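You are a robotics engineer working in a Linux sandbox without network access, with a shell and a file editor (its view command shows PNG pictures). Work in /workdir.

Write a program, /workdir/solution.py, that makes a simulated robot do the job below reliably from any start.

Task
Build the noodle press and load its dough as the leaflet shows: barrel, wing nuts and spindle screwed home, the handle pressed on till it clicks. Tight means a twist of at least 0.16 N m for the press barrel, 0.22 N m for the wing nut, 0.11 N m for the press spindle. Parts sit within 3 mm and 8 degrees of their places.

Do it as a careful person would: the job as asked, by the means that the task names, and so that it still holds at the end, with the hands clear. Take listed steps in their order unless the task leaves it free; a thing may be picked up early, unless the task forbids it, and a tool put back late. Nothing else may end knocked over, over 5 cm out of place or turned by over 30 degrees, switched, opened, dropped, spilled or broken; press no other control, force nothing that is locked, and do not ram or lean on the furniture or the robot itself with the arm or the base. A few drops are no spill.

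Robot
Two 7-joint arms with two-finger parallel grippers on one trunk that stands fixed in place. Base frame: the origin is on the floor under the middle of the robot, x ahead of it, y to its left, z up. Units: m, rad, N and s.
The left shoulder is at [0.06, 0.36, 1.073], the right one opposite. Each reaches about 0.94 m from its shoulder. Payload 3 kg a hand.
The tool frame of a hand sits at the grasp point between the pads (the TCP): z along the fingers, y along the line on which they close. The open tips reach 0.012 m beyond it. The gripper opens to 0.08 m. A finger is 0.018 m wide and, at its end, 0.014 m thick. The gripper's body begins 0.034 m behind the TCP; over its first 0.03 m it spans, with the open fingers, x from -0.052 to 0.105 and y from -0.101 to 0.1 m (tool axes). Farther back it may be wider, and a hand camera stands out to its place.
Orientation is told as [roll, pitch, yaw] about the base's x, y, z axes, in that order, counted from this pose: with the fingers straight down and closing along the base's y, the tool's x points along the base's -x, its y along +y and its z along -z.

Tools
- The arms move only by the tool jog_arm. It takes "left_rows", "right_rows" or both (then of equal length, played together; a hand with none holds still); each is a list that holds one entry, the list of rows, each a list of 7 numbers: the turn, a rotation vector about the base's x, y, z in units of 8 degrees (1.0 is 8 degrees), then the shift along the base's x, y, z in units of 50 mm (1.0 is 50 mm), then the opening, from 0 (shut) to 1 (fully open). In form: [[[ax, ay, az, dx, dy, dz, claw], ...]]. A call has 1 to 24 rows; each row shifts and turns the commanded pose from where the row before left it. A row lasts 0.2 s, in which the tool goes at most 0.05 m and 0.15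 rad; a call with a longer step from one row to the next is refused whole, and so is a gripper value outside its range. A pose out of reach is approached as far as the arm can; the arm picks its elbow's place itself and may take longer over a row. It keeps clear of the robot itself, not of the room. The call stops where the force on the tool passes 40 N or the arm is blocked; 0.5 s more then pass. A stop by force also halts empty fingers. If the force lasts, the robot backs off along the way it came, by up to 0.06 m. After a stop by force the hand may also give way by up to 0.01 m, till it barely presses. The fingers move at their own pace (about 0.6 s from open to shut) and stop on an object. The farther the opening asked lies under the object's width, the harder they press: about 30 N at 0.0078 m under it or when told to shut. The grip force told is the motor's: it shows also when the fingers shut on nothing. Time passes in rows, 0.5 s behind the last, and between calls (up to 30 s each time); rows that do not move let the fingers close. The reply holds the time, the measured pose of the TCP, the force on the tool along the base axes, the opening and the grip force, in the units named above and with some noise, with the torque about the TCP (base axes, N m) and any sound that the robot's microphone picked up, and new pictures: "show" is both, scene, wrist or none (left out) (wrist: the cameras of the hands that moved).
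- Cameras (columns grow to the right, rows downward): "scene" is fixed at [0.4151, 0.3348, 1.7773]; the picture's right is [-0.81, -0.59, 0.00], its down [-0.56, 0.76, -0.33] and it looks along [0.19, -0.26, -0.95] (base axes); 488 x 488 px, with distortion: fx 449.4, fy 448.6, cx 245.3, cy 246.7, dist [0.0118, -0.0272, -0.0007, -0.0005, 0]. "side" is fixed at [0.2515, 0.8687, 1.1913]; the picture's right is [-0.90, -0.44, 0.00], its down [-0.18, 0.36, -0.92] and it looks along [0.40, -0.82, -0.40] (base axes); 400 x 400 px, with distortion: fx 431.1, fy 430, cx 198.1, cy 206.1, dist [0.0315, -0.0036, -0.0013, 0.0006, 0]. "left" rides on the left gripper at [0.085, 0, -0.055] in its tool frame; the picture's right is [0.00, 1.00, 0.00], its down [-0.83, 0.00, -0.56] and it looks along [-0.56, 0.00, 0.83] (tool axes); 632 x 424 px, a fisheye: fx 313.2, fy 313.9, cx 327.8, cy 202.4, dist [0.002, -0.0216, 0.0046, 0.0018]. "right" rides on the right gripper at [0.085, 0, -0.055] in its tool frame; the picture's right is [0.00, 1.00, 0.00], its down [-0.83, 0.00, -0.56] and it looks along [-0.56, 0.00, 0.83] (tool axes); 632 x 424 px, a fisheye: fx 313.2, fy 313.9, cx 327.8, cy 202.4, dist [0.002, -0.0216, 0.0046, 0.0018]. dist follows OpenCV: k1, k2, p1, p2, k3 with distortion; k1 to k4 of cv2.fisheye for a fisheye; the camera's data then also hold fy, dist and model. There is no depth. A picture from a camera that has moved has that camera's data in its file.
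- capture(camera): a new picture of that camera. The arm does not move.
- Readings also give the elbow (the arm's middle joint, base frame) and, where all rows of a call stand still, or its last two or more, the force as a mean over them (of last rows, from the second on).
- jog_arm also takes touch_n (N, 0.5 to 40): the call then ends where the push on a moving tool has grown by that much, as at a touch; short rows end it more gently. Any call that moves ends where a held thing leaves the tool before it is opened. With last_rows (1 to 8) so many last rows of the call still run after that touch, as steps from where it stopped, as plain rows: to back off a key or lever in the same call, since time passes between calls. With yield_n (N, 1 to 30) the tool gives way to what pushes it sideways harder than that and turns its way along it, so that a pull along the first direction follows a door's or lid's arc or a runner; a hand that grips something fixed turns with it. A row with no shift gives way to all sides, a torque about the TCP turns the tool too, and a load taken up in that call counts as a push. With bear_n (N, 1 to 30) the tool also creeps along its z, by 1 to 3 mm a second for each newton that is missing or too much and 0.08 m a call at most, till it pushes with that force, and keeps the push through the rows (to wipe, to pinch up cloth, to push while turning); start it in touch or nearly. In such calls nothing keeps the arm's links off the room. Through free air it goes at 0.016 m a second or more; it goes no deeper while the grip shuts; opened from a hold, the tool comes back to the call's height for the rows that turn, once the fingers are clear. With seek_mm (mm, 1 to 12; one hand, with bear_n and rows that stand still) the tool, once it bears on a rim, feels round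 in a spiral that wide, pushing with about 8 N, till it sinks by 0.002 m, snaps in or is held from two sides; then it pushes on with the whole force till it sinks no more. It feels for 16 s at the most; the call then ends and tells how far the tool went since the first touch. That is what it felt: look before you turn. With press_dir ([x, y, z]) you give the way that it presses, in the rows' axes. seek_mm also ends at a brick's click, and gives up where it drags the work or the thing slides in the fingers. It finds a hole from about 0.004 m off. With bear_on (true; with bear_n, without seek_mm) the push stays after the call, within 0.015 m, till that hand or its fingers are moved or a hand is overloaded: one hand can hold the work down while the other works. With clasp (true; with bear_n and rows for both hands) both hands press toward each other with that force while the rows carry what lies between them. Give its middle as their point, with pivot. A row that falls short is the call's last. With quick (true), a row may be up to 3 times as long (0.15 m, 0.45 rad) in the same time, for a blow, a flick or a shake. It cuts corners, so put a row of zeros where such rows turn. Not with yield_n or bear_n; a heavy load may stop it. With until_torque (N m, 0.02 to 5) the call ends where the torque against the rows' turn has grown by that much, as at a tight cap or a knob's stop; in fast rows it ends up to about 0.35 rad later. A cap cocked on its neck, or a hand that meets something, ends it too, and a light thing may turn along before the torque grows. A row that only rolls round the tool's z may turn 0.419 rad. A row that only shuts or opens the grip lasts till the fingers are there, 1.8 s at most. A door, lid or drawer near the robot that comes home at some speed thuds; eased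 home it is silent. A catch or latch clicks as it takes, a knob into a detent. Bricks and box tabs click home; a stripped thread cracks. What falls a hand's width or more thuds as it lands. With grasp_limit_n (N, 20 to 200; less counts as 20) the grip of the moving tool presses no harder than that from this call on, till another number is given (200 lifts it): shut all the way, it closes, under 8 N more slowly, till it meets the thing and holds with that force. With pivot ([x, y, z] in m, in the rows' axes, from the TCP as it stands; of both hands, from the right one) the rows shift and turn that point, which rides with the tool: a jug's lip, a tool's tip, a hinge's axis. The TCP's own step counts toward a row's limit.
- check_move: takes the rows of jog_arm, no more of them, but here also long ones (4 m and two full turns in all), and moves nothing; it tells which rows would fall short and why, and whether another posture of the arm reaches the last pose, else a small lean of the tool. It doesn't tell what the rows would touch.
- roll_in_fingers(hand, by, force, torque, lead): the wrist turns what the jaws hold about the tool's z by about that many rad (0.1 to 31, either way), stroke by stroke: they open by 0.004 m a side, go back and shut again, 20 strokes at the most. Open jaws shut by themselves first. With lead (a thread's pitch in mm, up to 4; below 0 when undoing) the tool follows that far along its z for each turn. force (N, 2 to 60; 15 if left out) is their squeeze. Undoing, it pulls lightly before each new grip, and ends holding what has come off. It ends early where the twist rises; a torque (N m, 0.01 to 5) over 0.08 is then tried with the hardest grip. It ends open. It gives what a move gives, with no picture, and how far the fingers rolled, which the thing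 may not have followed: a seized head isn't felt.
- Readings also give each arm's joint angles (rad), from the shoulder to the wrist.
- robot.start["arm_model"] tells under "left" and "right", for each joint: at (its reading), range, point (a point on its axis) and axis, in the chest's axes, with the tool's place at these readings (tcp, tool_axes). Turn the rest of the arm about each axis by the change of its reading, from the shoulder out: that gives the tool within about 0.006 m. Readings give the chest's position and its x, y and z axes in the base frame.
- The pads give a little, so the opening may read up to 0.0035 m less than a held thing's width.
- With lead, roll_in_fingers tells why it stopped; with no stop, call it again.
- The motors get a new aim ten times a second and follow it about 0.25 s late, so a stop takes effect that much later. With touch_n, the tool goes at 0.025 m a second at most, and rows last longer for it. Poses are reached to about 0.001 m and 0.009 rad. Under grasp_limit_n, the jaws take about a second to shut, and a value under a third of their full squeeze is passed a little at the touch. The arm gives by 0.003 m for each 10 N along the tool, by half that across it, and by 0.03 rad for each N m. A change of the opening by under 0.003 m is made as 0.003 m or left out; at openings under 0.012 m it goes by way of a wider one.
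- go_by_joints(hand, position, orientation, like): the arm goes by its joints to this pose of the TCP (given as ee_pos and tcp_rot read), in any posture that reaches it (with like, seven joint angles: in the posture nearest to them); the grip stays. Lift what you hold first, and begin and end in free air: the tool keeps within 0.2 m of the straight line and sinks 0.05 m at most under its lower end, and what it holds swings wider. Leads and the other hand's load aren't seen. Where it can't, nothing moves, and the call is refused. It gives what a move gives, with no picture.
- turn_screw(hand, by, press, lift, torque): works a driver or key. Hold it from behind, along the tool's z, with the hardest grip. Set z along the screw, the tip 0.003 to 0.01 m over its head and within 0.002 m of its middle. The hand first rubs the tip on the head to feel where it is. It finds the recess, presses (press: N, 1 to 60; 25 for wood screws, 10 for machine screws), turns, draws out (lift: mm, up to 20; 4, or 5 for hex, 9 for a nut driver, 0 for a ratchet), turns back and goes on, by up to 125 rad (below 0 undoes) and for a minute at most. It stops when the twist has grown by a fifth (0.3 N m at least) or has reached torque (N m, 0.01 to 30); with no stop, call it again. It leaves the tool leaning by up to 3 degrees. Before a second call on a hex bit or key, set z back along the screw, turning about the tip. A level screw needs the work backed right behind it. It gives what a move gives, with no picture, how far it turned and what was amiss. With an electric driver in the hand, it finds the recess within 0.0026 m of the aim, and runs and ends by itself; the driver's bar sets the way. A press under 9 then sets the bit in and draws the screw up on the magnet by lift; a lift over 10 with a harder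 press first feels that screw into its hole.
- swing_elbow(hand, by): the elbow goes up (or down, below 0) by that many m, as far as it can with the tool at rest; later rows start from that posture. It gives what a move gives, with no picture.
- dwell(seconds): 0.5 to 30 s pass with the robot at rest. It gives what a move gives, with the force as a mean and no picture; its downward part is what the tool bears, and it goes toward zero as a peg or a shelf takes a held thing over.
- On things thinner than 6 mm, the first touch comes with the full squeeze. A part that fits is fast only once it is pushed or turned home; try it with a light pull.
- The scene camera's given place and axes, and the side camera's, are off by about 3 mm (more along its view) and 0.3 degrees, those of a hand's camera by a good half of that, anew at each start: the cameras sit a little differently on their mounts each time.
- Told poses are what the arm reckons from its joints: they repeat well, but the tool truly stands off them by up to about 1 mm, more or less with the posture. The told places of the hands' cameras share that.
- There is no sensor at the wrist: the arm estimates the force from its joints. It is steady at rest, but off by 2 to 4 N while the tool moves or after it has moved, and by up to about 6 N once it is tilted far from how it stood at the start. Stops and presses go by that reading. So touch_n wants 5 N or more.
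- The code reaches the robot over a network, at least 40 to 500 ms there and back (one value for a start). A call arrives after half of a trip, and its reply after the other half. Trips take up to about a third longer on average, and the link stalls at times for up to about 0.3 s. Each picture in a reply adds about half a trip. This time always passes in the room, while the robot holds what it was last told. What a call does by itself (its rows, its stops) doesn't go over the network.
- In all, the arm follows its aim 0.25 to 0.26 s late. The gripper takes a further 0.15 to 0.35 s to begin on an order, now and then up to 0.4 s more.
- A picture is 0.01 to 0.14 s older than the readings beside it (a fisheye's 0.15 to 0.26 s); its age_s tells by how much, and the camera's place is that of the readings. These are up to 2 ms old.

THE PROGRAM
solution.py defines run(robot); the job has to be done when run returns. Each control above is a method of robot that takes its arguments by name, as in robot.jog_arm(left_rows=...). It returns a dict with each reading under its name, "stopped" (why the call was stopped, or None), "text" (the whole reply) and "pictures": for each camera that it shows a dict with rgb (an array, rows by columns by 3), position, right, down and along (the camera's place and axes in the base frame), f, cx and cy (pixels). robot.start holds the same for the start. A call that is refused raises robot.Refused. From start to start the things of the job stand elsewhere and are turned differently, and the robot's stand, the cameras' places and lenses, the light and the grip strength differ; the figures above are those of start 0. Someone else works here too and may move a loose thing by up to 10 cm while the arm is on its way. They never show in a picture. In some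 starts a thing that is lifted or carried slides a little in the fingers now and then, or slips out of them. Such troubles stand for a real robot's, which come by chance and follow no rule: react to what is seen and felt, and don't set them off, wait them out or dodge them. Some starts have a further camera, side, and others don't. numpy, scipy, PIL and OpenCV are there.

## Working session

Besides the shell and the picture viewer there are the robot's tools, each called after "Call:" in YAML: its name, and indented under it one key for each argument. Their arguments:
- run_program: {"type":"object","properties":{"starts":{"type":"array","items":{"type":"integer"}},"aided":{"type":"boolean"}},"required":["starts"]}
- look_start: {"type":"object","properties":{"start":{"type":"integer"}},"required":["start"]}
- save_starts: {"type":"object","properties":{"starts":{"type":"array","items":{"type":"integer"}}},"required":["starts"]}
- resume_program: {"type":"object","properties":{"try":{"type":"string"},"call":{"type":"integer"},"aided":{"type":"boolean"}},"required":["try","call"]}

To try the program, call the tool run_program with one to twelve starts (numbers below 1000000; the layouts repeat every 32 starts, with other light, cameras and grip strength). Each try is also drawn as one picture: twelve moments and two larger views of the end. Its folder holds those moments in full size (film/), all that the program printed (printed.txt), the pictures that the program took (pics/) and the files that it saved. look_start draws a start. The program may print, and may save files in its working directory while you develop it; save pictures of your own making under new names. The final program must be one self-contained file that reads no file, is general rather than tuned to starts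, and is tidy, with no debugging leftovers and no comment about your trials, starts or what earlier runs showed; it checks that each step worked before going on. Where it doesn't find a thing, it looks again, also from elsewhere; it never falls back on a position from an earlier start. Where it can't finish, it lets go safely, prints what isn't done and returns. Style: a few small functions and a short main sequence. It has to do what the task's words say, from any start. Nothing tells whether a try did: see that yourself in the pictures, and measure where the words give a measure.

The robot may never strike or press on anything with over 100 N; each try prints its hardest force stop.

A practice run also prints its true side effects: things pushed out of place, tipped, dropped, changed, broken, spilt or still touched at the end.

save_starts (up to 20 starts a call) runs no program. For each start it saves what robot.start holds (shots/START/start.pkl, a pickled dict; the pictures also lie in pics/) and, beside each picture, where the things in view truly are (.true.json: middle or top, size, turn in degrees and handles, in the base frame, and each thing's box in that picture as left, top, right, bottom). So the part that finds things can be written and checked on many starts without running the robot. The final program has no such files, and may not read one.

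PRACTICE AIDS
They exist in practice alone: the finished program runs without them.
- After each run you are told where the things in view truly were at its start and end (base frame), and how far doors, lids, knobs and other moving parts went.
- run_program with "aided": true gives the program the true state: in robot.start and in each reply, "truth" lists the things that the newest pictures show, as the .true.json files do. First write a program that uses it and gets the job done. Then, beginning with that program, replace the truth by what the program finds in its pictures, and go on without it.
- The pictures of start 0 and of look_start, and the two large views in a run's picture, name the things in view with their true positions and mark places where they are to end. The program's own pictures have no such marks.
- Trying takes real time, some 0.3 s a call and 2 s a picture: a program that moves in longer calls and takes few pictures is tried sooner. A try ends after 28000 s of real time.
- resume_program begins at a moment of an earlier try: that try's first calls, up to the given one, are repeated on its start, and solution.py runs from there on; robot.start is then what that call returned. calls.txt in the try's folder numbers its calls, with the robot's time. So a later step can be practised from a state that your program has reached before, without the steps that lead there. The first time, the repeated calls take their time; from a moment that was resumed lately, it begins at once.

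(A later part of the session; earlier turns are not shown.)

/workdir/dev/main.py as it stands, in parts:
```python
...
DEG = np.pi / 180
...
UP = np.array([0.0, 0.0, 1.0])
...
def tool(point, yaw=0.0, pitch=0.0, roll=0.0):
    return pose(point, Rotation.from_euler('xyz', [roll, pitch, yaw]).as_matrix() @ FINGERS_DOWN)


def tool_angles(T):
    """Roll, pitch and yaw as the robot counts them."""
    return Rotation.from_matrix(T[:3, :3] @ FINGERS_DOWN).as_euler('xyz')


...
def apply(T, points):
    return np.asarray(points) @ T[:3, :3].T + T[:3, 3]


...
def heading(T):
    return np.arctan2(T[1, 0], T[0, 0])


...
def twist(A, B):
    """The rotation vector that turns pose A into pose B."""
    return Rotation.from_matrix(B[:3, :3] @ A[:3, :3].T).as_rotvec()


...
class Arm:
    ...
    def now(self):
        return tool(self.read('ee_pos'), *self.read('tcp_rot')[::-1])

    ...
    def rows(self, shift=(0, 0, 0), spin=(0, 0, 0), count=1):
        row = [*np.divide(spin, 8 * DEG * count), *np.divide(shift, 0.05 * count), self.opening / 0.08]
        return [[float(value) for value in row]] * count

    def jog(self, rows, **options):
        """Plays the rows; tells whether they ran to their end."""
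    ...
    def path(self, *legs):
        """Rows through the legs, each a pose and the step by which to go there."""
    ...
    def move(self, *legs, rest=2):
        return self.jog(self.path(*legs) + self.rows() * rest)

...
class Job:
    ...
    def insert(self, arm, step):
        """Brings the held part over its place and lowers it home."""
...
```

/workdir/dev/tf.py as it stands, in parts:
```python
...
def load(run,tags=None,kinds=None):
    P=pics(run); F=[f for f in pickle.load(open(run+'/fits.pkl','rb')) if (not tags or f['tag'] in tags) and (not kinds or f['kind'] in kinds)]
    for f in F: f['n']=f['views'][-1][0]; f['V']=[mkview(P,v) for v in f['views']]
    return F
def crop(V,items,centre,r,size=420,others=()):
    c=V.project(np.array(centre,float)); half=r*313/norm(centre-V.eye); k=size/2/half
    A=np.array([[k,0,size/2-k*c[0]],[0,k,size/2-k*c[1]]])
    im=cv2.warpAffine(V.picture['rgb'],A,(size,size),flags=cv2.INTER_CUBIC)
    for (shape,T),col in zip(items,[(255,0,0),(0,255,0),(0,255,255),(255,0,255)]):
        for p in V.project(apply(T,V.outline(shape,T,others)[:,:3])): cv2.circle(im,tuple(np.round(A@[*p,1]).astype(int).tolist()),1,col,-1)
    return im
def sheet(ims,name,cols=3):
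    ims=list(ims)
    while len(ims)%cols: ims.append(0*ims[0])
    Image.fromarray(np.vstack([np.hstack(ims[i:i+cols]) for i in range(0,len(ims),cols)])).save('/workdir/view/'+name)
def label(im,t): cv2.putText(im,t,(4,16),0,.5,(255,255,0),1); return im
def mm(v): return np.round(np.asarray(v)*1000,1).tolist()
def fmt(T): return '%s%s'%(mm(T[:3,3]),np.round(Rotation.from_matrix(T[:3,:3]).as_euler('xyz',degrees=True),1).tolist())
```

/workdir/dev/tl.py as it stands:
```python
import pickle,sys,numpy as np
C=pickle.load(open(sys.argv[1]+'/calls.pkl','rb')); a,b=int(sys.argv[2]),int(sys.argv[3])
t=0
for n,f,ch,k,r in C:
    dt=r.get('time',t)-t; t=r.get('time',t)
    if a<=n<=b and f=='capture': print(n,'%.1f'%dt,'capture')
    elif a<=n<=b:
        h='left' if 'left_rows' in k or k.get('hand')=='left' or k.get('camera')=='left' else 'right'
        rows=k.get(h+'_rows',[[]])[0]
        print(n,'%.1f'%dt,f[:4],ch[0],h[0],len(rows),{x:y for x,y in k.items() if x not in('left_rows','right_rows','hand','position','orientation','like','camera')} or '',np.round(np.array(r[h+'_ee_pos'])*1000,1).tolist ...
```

```bash
cd /workdir; cat > /tmp/t5.py <<'EOF'
import sys; sys.path.insert(0,'/workdir/dev')
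from tf import *
run=sys.argv[1]
F=pickle.load(open(run+'/fits.pkl','rb')); C={n:r for n,f,ch,k,r in pickle.load(open(run+'/calls.pkl','rb'))}
for f in F:
    n=f['views'][-1][0]
    if f['tag']=='follow_stand' and int(sys.argv[2])<=n<=int(sys.argv[3]):
        H=f['views'][-1][2][1]; T=f['T']
        print(n,'tcp',mm(H[:3,3]),np.round(tool_angles(H)[2]/DEG),'stand',mm(T[:2,3]),np.round(heading(T)/DEG,1),'%.2f'%f['score'],[ (g['kind'],mm(g['T'][:3,3]),round(g['score'],2)) for g in F if g['views'][-1][0]==n and g['tag'] in('measure','inspect')])
EOF
python3 /tmp/t5.py runs/026_start5 50 460 | sed 's/, /,/g'
```

```text
53 tcp [525.0,64.2,999.1] -50.0 stand [525.3,63.7] 84.8 0.61 []
55 tcp [525.1,62.9,959.9] -50.0 stand [525.5,63.0] 84.6 0.63 []
61 tcp [524.6,63.2,998.8] -50.0 stand [525.3,63.1] 84.7 0.65 [('cradle',[525.3,63.1,799.9],0.6)]
70 tcp [525.4,63.0,998.7] -46.0 stand [525.3,63.3] 84.6 0.65 [('cradle',[525.2,63.3,800.0],0.63)]
72 tcp [526.1,61.9,849.6] -46.0 stand [525.8,63.1] 84.7 0.64 [('cradle',[525.7,63.5,800.0],0.5)]
76 tcp [525.9,61.7,999.1] -46.0 stand [525.4,63.5] 84.7 0.66 [('disc',[526.7,62.1,806.0],0.97)]
85 tcp [526.1,64.2,1016.1] -57.0 stand [524.7,64.3] 84.5 0.70 [('cradle',[524.8,64.1,800.0],0.53)]
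87 tcp [525.2,61.2,891.5] -58.0 stand [525.6,63.1] 84.7 0.77 [('cradle',[525.8,63.3,800.0],0.5)]
118 tcp [525.4,64.0,999.3] -58.0 stand [525.0,63.3] 84.6 0.66 [('barrel',[526.1,63.2,810.5],0.57)]
128 tcp [525.1,63.9,998.5] 54.0 stand [526.8,62.6] 84.6 0.60 [('barrel',[527.1,62.5,812.0],0.57)]
130 tcp [526.9,61.5,909.4] 54.0 stand [526.9,62.0] 84.7 0.63 [('barrel',[527.0,62.1,812.0],0.57)]
134 tcp [526.6,61.2,998.3] 54.0 stand [526.9,62.3] 84.6 0.61 [('dough',[526.3,62.7,811.5],0.68)]
143 tcp [525.9,62.1,998.4] 54.0 stand [527.3,62.4] 84.7 0.63 [('barrel',[527.6,62.7,812.0],0.73)]
145 tcp [528.0,62.2,909.0] 54.0 stand [526.6,62.2] 84.7 0.61 [('barrel',[527.0,62.7,812.0],0.56)]
149 tcp [526.2,60.8,997.3] 54.0 stand [526.7,62.0] 84.6 0.61 [('dough',[528.3,64.8,833.9],0.65)]
158 tcp [526.9,63.0,998.6] 54.0 stand [526.3,61.6] 84.7 0.70 [('barrel',[527.1,62.4,812.0],0.63)]
160 tcp [525.8,60.0,917.9] 54.0 stand [526.8,62.0] 84.7 0.64 [('barrel',[527.4,62.8,812.0],0.66)]
164 tcp [525.7,61.0,999.3] 55.0 stand [527.0,62.3] 84.6 0.62 [('piston',[527.4,63.2,857.0],0.74)]
173 tcp [521.5,2.1,1046.8] 50.0 stand [526.8,60.9] 84.8 0.68 []
175 tcp [520.3,1.6,1029.3] 50.0 stand [526.4,61.9] 84.7 0.72 []
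180 tcp [519.1,0.2,998.5] 50.0 stand [526.7,62.3] 84.7 0.68 [('spacer',[521.5,2.1,807.6],0.78)]
189 tcp [532.0,123.6,1046.9] 59.0 stand [527.3,61.5] 84.5 0.65 []
191 tcp [532.9,120.3,1029.4] 59.0 stand [526.9,62.3] 84.6 0.70 []
196 tcp [531.9,122.3,999.0] 59.0 stand [526.9,62.0] 84.6 0.67 [('spacer',[532.6,122.4,805.7],0.57)]
206 tcp [526.9,61.2,999.2] -90.0 stand [525.4,63.7] 84.5 0.93 []
208 tcp [525.0,63.3,964.0] -92.0 stand [525.3,63.6] 84.5 0.93 []
216 tcp [524.0,61.2,996.5] -94.0 stand [525.6,63.4] 84.6 0.80 [('bridge',[525.3,61.6,897.9],0.31)]
226 tcp [520.6,3.0,998.5] 157.0 stand [527.0,61.9] 84.7 0.73 []
228 tcp [522.2,2.4,958.2] 157.0 stand [526.8,62.2] 84.7 0.68 []
295 tcp [521.2,2.5,1002.9] 109.0 stand [527.8,61.2] 84.6 0.71 [('nut',[522.0,1.1,906.6],0.6)]
305 tcp [533.3,121.3,1002.5] 164.0 stand [527.7,62.0] 84.5 0.67 []
307 tcp [534.6,120.9,956.8] 164.0 stand [527.9,61.3] 84.7 0.52 []
394 tcp [533.1,121.9,1002.2] 120.0 stand [527.7,62.5] 85.0 0.70 [('nut',[533.3,122.1,906.9],0.65)]
403 tcp [528.7,62.6,1025.5] -159.0 stand [527.5,62.1] 84.8 0.72 [('bridge',[527.4,61.8,898.0],0.41)]
405 tcp [529.2,62.4,995.4] -159.0 stand [527.5,62.8] 84.8 0.67 [('bridge',[527.6,62.2,898.0],0.36)]
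435 tcp [527.2,61.4,1041.0] 116.0 stand [528.2,62.5] 84.9 0.73 [('spindle',[527.4,61.9,888.4],0.6)]
444 tcp [527.6,63.0,1040.4] 85.0 stand [528.4,63.6] 84.9 0.86 [('spindle',[528.5,63.0,890.0],0.0)]
446 tcp [529.1,63.5,996.5] 85.0 stand [528.0,62.3] 85.0 0.87 [('spindle',[528.2,61.5,890.0],0.79)]
456 tcp [527.2,59.6,1037.8] 85.0 stand [528.2,62.3] 84.9 0.86 [('handle',[527.5,61.6,951.1],0.74)]
```

```bash
cd /workdir; cat > /tmp/t6.py <<'EOF'
import sys; sys.path.insert(0,'/workdir/dev')
from tf import *
run='runs/026_start5'
F=load(run,['measure_hold','measure','inspect','follow_stand']); ims=[]
for n,tag,r in ((208,'measure_hold',.08),(216,'inspect',.08),(307,'measure_hold',.03),(307,'follow_stand',.03),(405,'measure',.08),(446,'measure_hold',.04)):
    f=[f for f in F if f['n']==n and f['tag']==tag][-1]; print(n,tag,f['kind'],round(f['score'],2),fmt(inv(f['V'][0].hand[1])@f['T']))
    c=f['T'][:3,3] if tag!='follow_stand' else apply(f['T'],[.06,0,.17])
    ims.append(label(crop(f['V'][0],[(f['shape'],f['T'])],c,r,420,f['others']),'%d %s'%(n,tag)))
sheet(ims,'a.png')
EOF
python3 /tmp/t6.py; python3 dev/tl.py runs/026_start5 207 214 | cut -c1-140; python3 dev/tl.py runs/026_start5 306 311 | cut -c1-140;  python3 dev/tl.py runs/026_start5 445 454 | cut -c1-140
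```

```text
208 measure_hold bridge 0.67 [0.9, 0.0, 24.1][-179.8, 0.2, -176.0]
216 inspect bridge 0.31 [0.8, 0.2, 98.6][179.4, -0.1, -175.9]
307 measure_hold nut 0.68 [-0.1, -0.1, 17.1][179.9, 1.3, -9.6]
307 follow_stand stand 0.52 [14.8, 57.9, 216.9][178.6, 0.1, -100.4]
405 measure bridge 0.36 [-1.1, -0.2, 97.4][-179.7, -0.0, 118.9]
446 measure_hold handle 0.67 [0.9, -0.1, 15.3][179.7, -1.5, 179.9]
207 2.4 jog_ descend l 5  [525.0, 63.3, 964.0] [-0.1, 0.1, -91.6] w0.0248 g30.2 Fz 0.0 Tz 0.09 
208 0.0 capture
209 1.7 jog_ settle l 3  [525.3, 62.3, 953.0] [-0.7, 0.4, -91.6] w0.0248 g30.3 Fz -0.4 Tz 0.03 
210 1.1 jog_ settle l 2  [525.3, 62.5, 952.8] [-0.2, 0.6, -91.1] w0.0248 g30.2 Fz -1.7 Tz 0.01 
211 1.0 jog_ settle l 2  [525.2, 62.8, 952.5] [-0.1, 0.1, -91.6] w0.0248 g30.0 Fz 0.7 Tz -0.06 
212 3.5 jog_ lower l 17 {'touch_n': 6} [525.5, 62.4, 932.3] [0.0, 0.1, -91.6] w0.0245 g29.7 Fz -2.1 Tz 0.04 STOP
213 6.6 jog_ lower l 4 {'bear_n': 8, 'seek_mm': 3, 'press_dir': [0, 0, -1]} [524.8, 60.9, 922.8] [0.8, -0.3, -94.2] w0.0245 g30.2 Fz -4.2 Tz
214 1.1 jog_ lower l 2 {'touch_n': 6} [524.9, 60.9, 922.7] [0.7, -0.2, -94.3] w0.0245 g30.7 Fz 1.9 Tz 0.02 
306 1.9 jog_ descend r 5  [534.6, 120.9, 956.8] [0.3, -1.4, 164.3] w0.0160 g30.3 Fz -1.4 Tz 0.09 
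307 0.0 capture
308 2.5 jog_ settle r 3  [534.0, 120.6, 946.2] [0.3, -1.4, 164.3] w0.0160 g30.0 Fz -0.9 Tz -0.03 
309 2.0 jog_ lower r 9 {'touch_n': 6} [534.8, 120.6, 939.2] [0.3, -1.5, 164.3] w0.0158 g30.2 Fz -1.5 Tz -0.14 STOP
310 4.2 jog_ lower r 4 {'bear_n': 8, 'seek_mm': 3, 'press_dir': [0, 0, -1]} [532.3, 121.4, 932.4] [-0.3, -1.6, 163.8] w0.0152 g30.1 Fz -0.4 
311 1.0 jog_ lower r 2 {'touch_n': 6} [532.3, 121.4, 932.4] [-0.4, -1.5, 163.8] w0.0152 g29.7 Fz 2.9 Tz 0.18 
445 1.9 jog_ descend r 5  [529.1, 63.5, 996.5] [0.4, -0.2, 85.0] w0.0235 g30.0 Fz -1.1 Tz 0.04 
446 0.0 capture
447 1.6 jog_ settle r 3  [528.4, 62.4, 986.6] [0.0, -1.7, 85.0] w0.0235 g29.8 Fz -0.6 Tz 0.03 
448 1.1 jog_ settle r 2  [527.9, 61.9, 986.4] [0.5, -1.6, 84.5] w0.0235 g29.8 Fz -0.6 Tz -0.04 
449 1.0 jog_ settle r 2  [527.9, 62.0, 986.1] [0.3, -1.1, 85.0] w0.0235 g30.6 Fz -1.1 Tz -0.03 
450 1.1 jog_ settle r 2  [528.3, 61.6, 986.3] [0.0, -1.7, 85.0] w0.0235 g29.5 Fz -1.9 Tz 0.06 
451 2.0 jog_ lower r 10 {'touch_n': 6} [528.5, 61.3, 979.1] [0.0, -1.7, 85.0] w0.0235 g29.9 Fz -2.4 Tz 0.04 STOP
452 7.8 jog_ lower r 4 {'bear_n': 8, 'seek_mm': 3, 'press_dir': [0, 0, -1]} [526.9, 60.0, 968.5] [-0.2, -2.2, 85.3] w0.0235 g29.6 Fz -0.8 Tz
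453 1.0 jog_ lower r 2 {'touch_n': 6} [527.3, 59.8, 968.1] [-0.2, -2.2, 85.3] w0.0235 g30.3 Fz 2.3 Tz 0.05 
454 3.1 jog_ press_on r 12 {'bear_n': 12} [527.4, 60.6, 967.2] [-0.3, -2.4, 85.3] w0.0235 g29.9 Fz 12.2 Tz 0.03 
```

View /workdir/view/a.png

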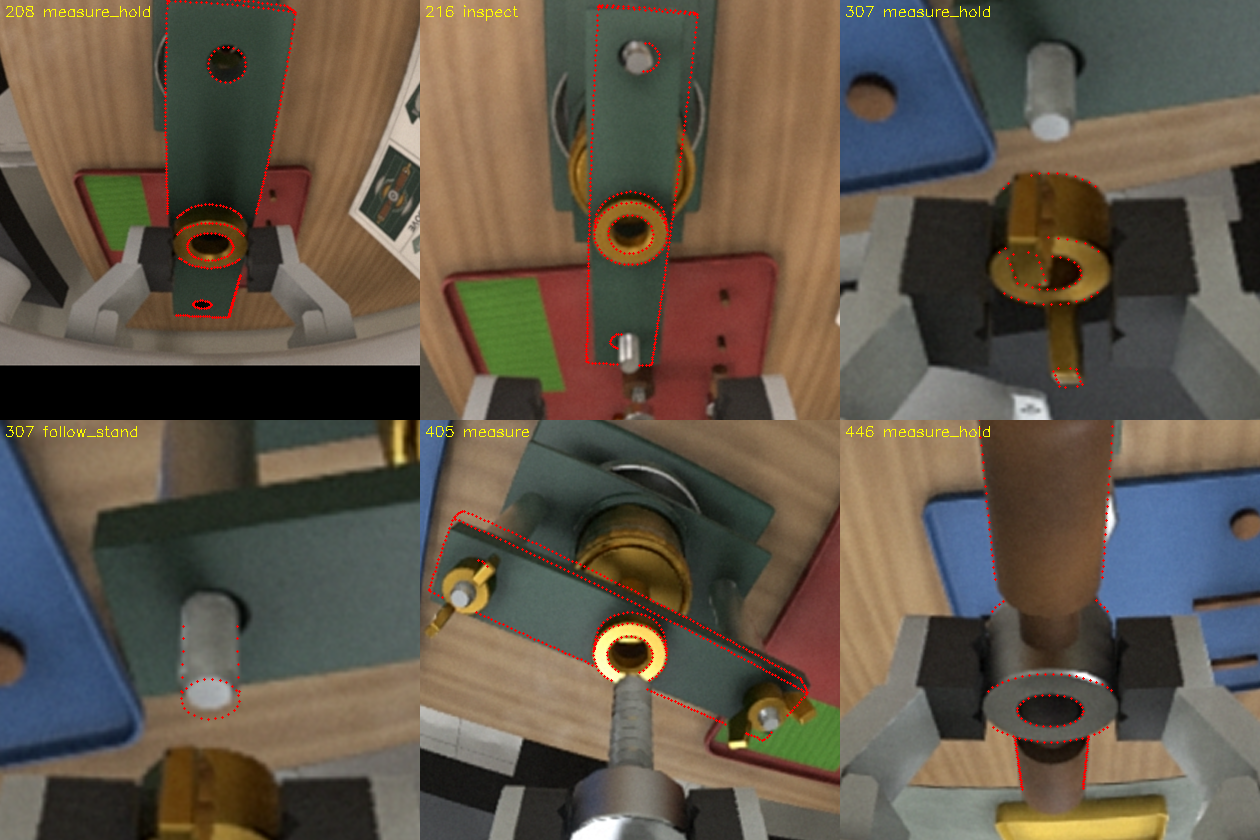

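```bash
cd /workdir; cat > /tmp/t7.py <<'EOF'
import pickle,sys,numpy as np
C=pickle.load(open(sys.argv[1]+'/calls.pkl','rb')); a,b=int(sys.argv[2]),int(sys.argv[3]); h=sys.argv[4]
print(' | '.join('%s %s %s %d F%s'%(ch[0][:3],np.round(np.array(r[h+'_ee_pos'])*1000%100,1).tolist(),np.round(np.degrees(r[h+'_tcp_rot'][:2]),1).tolist(),np.degrees(r[h+'_tcp_rot'][2]),np.round(r[h+'_force']).astype(int).tolist()) for n,f,ch,k,r in C if a<=n<=b and f!='capture').replace(', ',',').replace('| scr','\nscr'))
EOF
python3 /tmp/t7.py runs/026_start0 250 262 right; echo; python3 /tmp/t7.py runs/026_start0 301 325 right; echo; python3 /tmp/t7.py runs/026_start1 300 330 right; echo;  python3 /tmp/t7.py runs/026_start5 311 336 right; echo; python3 /tmp/t7.py runs/026_start1 395 408 right
```

```text
low [79.7,75.1,33.0] [-0.1,-1.6] 147 F[1,0,1] 
scr [77.9,76.3,32.2] [0.0,-1.3] -32 F[-4,3,0] | gri [77.9,76.3,32.3] [0.0,-1.4] -32 F[0,0,1] | set [79.6,73.8,32.5] [-0.1,-0.2] -32 F[-1,0,0] | set [78.9,74.6,32.5] [-0.1,-0.2] -32 F[-1,0,0] | set [78.7,74.9,32.3] [0.1,0.2] -32 F[-1,1,-1] | set [77.9,75.7,31.3] [0.0,0.2] -32 F[-2,0,-1] | reg [78.4,75.3,31.8] [0.1,-0.1] 147 F[0,3,0] 
scr [78.1,75.5,31.3] [0.0,-0.2] -33 F[0,0,0] | reg [78.0,75.5,31.4] [0.1,0.1] 147 F[1,2,0] 
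scr [78.4,75.2,30.8] [0.2,0.1] -32 F[0,1,0] | reg [78.3,75.2,30.8] [0.0,-0.1] 147 F[-2,1,-1] 
scr [78.2,75.3,30.2] [0.1,0.1] -32 F[-2,1,0]

low [76.3,94.4,32.4] [-0.3,-0.5] 155 F[-2,-1,3] 
scr [73.8,95.7,31.9] [-0.4,-0.1] -24 F[-8,0,2] | gri [73.8,95.7,31.9] [-0.4,0.0] -24 F[-1,0,-2] | set [77.2,92.9,30.3] [0.1,-0.3] -24 F[-2,0,0] | set [75.9,94.6,31.6] [0.0,-0.3] -24 F[-1,-1,-1] | set [74.7,94.7,31.4] [-0.1,0.2] -24 F[0,0,-1] | reg [75.0,95.0,31.6] [0.0,0.3] 155 F[0,3,-1] 
scr [74.3,95.3,31.2] [-0.1,0.1] -25 F[-3,4,0] | reg [75.0,95.1,30.7] [0.0,0.3] 155 F[-1,3,-2] 
scr [74.2,95.2,30.1] [-0.1,0.2] -24 F[-2,3,-1] | reg [74.7,95.0,30.4] [-0.1,0.1] 155 F[0,3,1] 
scr [74.6,95.0,29.9] [0.0,0.2] -25 F[-3,3,-1] | reg [75.1,95.1,29.9] [-0.1,0.2] 155 F[0,2,-1] 
scr [73.7,95.7,29.4] [-0.1,0.4] -24 F[-3,4,0] | gri [73.7,95.6,29.4] [-0.1,0.4] -24 F[-2,1,-1] | set [76.5,93.4,29.4] [0.1,-0.3] -24 F[-2,1,-1] | set [75.3,95.0,29.6] [-0.3,0.0] -24 F[-2,0,-1] | reg [75.6,94.6,29.4] [0.0,0.0] 155 F[-2,0,-1] 
scr [73.4,95.8,29.0] [-0.2,0.2] -24 F[-7,1,0] | gri [73.4,95.8,28.9] [-0.1,0.2] -25 F[-2,2,-1] | set [76.9,93.8,29.3] [-0.1,0.2] -24 F[-3,1,-1] | set [74.8,94.7,28.8] [0.0,-0.2] -25 F[-1,1,0] | reg [75.2,95.1,28.8] [0.1,-0.3] 155 F[-1,4,-1] 
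scr [73.3,95.7,28.0] [0.1,-0.2] -24 F[-6,1,1] | gri [73.2,95.7,28.0] [0.1,-0.2] -25 F[-2,1,0]

low [36.8,12.6,32.5] [-0.2,-0.9] 157 F[2,0,1] 
scr [37.7,12.5,32.1] [0.0,-1.4] -22 F[4,2,0] | gri [37.7,12.5,32.1] [-0.1,-1.4] -22 F[0,1,1] | set [37.0,12.4,32.0] [0.0,0.3] -22 F[0,1,0] | set [38.0,12.6,32.0] [-0.1,0.3] -22 F[0,1,0] | set [38.1,12.0,32.2] [0.4,0.0] -22 F[0,2,0] | reg [37.9,12.0,32.2] [0.0,-0.4] 157 F[1,0,0] 
scr [35.9,12.7,31.5] [0.2,-0.2] -22 F[-4,0,1] | gri [37.6,12.0,31.7] [0.2,-0.2] -22 F[-1,0,0] | set [37.6,12.1,31.9] [0.2,-0.2] -22 F[-1,0,0] | reg [38.0,12.0,31.7] [0.0,0.0] 157 F[1,1,0] 
scr [35.7,13.2,31.1] [0.0,0.3] -22 F[-6,-1,2] | gri [35.6,13.2,31.1] [0.1,0.3] -22 F[-1,-1,0] | set [40.7,11.6,30.4] [-0.3,0.0] -22 F[0,-1,1] | set [38.3,11.4,31.1] [0.1,-0.4] -22 F[0,0,0] | set [37.8,12.3,31.4] [0.1,-0.4] -22 F[0,0,0] | set [37.9,12.3,31.3] [0.1,0.3] -22 F[0,0,1] | reg [37.9,12.3,31.1] [0.1,0.4] 157 F[0,1,0] 
scr [36.5,13.1,30.4] [-0.3,0.6] -22 F[-5,0,1] | gri [36.5,13.1,30.5] [-0.2,0.5] -22 F[0,0,0] | set [39.5,11.1,30.4] [0.2,-0.2] -22 F[0,1,-1] | set [38.7,11.9,30.3] [0.2,-0.2] -22 F[0,1,-1] | set [38.0,11.8,30.4] [-0.2,0.1] -23 F[0,1,-1] | reg [37.8,12.3,31.1] [-0.3,0.0] 158 F[1,2,0] 
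scr [36.1,13.3,30.3] [-0.2,0.2] -22 F[-5,1,2] | gri [36.1,13.3,30.3] [-0.3,0.1] -22 F[0,0,0] | set [39.9,11.6,29.9] [0.1,-0.2] -21 F[0,0,0] | set [38.3,11.8,29.9] [0.1,-0.2] -22 F[0,0,0] | set [38.6,11.7,30.9] [0.0,0.5] -22 F[0,0,0] | set [37.2,12.1,29.9] [-0.3,0.1] -22 F[0,-1,1] | reg [37.9,12.2,30.3] [-0.2,0.1] 158 F[0,0,0]

low [32.3,21.4,32.4] [-0.4,-1.5] 163 F[-2,-1,3] 
scr [31.0,22.0,31.8] [-0.2,-1.3] -16 F[-8,-1,4] | gri [30.9,22.1,31.8] [-0.2,-1.3] -16 F[0,0,-1] | set [36.2,20.0,30.0] [-0.2,-0.2] -16 F[0,0,-2] | set [34.3,20.6,31.4] [0.2,0.1] -16 F[0,0,-2] | set [33.7,21.1,31.3] [-0.2,-0.2] -16 F[0,0,-2] | reg [33.6,21.1,31.2] [-0.1,0.2] 164 F[1,1,-2] 
scr [30.7,22.2,30.9] [-0.1,0.2] -15 F[-6,0,0] | gri [31.4,22.6,31.2] [-0.2,0.3] -15 F[0,0,-1] | set [35.7,19.5,30.5] [0.1,-0.1] -16 F[-1,0,-2] | set [33.8,20.4,30.3] [0.1,-0.1] -16 F[-1,0,-2] | set [33.5,21.5,31.6] [0.1,-0.1] -16 F[-1,-1,-2] | set [33.2,20.4,31.0] [0.1,-0.1] -16 F[-1,0,-2] | reg [33.4,21.5,30.7] [-0.2,0.1] 164 F[2,2,-1] 
scr [30.6,22.4,30.4] [-0.2,0.2] -15 F[-6,1,-1] | gri [30.8,22.0,30.4] [-0.2,0.2] -15 F[0,0,-1] | set [35.9,19.4,30.7] [0.1,-0.3] -15 F[0,1,-1] | set [34.1,21.6,30.1] [-0.2,0.2] -15 F[-1,1,-2] | set [33.3,20.2,30.2] [0.1,-0.3] -15 F[0,1,-2] | set [32.9,21.3,30.0] [-0.2,0.2] -15 F[-1,0,-2] | reg [32.9,21.6,30.4] [-0.1,0.4] 164 F[0,0,-1] 
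scr [31.2,22.3,30.3] [-0.1,0.4] -16 F[-7,-2,0] | gri [31.7,22.5,30.2] [-0.1,0.4] -16 F[-1,0,-1] | set [35.2,20.0,29.8] [0.2,-0.1] -15 F[0,0,-1] | set [33.8,20.7,30.8] [-0.3,-0.3] -16 F[-1,0,-1] | set [33.6,20.6,29.6] [0.2,0.0] -16 F[-1,-1,-1]

low [58.6,59.7,62.1] [-0.6,0.1] -166 F[0,0,0] 
scr [60.9,60.2,61.8] [-0.5,-0.1] 11 F[5,3,2] 
scr [61.1,58.4,61.3] [-0.5,-0.1] -66 F[5,0,-1] | gri [61.1,58.4,61.3] [-0.5,0.0] -66 F[1,0,0] | set [57.7,61.0,61.3] [0.0,0.0] -66 F[1,0,0] | set [59.5,59.8,61.2] [0.0,0.0] -66 F[0,1,-1] | reg [59.6,60.0,61.2] [0.2,0.1] -166 F[0,1,0] 
scr [60.5,59.4,60.3] [0.2,-0.1] -66 F[6,0,2] | reg [59.8,60.2,59.3] [-0.1,0.2] -166 F[0,1,0] 
scr [60.4,59.7,58.4] [-0.1,-0.1] -66 F[0,-2,2] | reg [59.8,60.0,58.3] [0.1,0.2] -165 F[1,0,1] 
scr [60.4,59.8,57.5] [0.2,0.0] -66 F[4,1,1] | reg [60.2,60.3,57.2] [0.2,0.3] -165 F[0,0,0] 
scr [60.3,59.9,56.0] [0.0,0.1] -65 F[4,3,0]
```

```bash
cd /workdir; cat > solution.py <<'EOF'
import sys; sys.path.insert(0,'/workdir/dev')
from main import *
def run(robot):
    a=Job(robot).arms[1]
    for t in (0.5,1,1.5,2,3,5):
        a.move((tool(a.now[:3,3],0,t*DEG),.01),rest=0)
        try: a.jog(a.rows(spin=UP*.38)+a.rows(spin=-UP*.38)); print(t,'ok')
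        except robot.Refused as e: print(t,'refused',str(e)[:100]); break
    for x,y in ((.45,-.2),(.65,-.2),(.6,.05)):
      for lean in (45,60):
        out=''
        for yaw in range(0,360,45):
            T=tool((x,y,.8),yaw*DEG,lean*DEG); now=a.now; sh,sp=(T-now)[:3,3],twist(now,T)
            r=robot.check_move(right_rows=[[[*map(float,sp/8/DEG),*map(float,sh/.05),1.]]])['text']
            out+=' %d:%s'%(yaw,'ok' if 'every row' in r else 'alt' if 'posture' in r and 'no other' not in r and 'No ' not in r else 'NO')
            if 'every row' not in r: last=r
        print(x,y,lean,out)
    print(last[:600])
EOF
```

```text
(no output)
```

Call:
run_program:
  starts: [1]

```text
start 1: the program ran to its end; ended at 28 s after 60 calls; force stops 0; side effects: none; picture: runs/028_start1/film.png
truly, at the start (base frame, m): press stand middle [0.662, 0.059, 0.832], turned -66.0 degrees; noodle bowl middle [0.601, 0.415, 0.762], turned -86.0 degrees; barrel cradle middle [0.474, 0.181, 0.76], turned -44.0 degrees; noodle disc middle [0.509, 0.245, 0.755], turned -86.0 degrees; press piston middle [0.5, -0.285, 0.758], turned -90.0 degrees; press bridge middle [0.713, 0.293, 0.762], turned 106.0 degrees; dough lump middle [0.5, -0.117, 0.756], turned -90.0 degrees; spacer tube middle [0.695, -0.11, 0.789], turned -90.0 degrees; dough lump middle [0.5, -0.192, 0.756], turned -90.0 degrees; spacer tube middle [0.695, -0.165, 0.789], turned -90.0 degrees; press barrel middle [0.604, 0.28, 0.774], turned -86.0 degrees; wing nut middle [0.59, -0.115, 0.754], turned -90.0 degrees; wing nut middle [0.59, -0.28, 0.754], turned -90.0 degrees; press spindle middle [0.615, -0.205, 0.782], turned -90.0 degrees; press handle middle [0.695, -0.255, 0.753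], turned -90.0 degrees; red tray middle [0.595, -0.2, 0.755], turned -90.0 degrees
truly, at the end (base frame, m): press stand middle [0.662, 0.059, 0.832], turned -66.0 degrees; noodle bowl middle [0.601, 0.415, 0.762], turned -86.0 degrees; barrel cradle middle [0.474, 0.181, 0.76], turned -44.0 degrees; noodle disc middle [0.509, 0.245, 0.755], turned -86.0 degrees; press piston middle [0.5, -0.285, 0.758], turned -90.0 degrees; press bridge middle [0.713, 0.293, 0.762], turned 106.0 degrees; dough lump middle [0.5, -0.117, 0.756], turned -90.0 degrees; spacer tube middle [0.695, -0.11, 0.789], turned -90.0 degrees; dough lump middle [0.5, -0.192, 0.756], turned -90.0 degrees; spacer tube middle [0.695, -0.165, 0.789], turned -90.0 degrees; press barrel middle [0.604, 0.28, 0.774], turned -86.0 degrees; wing nut middle [0.59, -0.115, 0.754], turned -90.0 degrees; wing nut middle [0.59, -0.28, 0.754], turned -90.0 degrees; press spindle middle [0.615, -0.205, 0.782], turned -90.0 degrees; press handle middle [0.695, -0.255, 0.753], turned -90.0 degrees; red tray middle [0.595, -0.2, 0.755], turned -90.0 degrees
0.5 ok
1 ok
1.5 ok
2 ok
3 ok
5 ok
0.45 -0.2 45  0:ok 45:ok 90:ok 135:ok 180:ok 225:ok 270:ok 315:ok
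0.45 -0.2 60  0:ok 45:ok 90:ok 135:ok 180:ok 225:ok 270:ok 315:ok
0.65 -0.2 45  0:ok 45:ok 90:ok 135:ok 180:ok 225:ok 270:ok 315:ok
0.65 -0.2 60  0:alt 45:alt 90:ok 135:ok 180:ok 225:ok 270:ok 315:ok
0.6 0.05 45  0:alt 45:alt 90:alt 135:alt 180:ok 225:ok 270:ok 315:ok
0.6 0.05 60  0:alt 45:alt 90:alt 135:alt 180:ok 225:ok 270:ok 315:ok
right hand would fall short: row 1 (row 1: the arm would meet the other arm; short by 0.178 m and 1.134 rad; another posture of the arm reaches the last pose)
```

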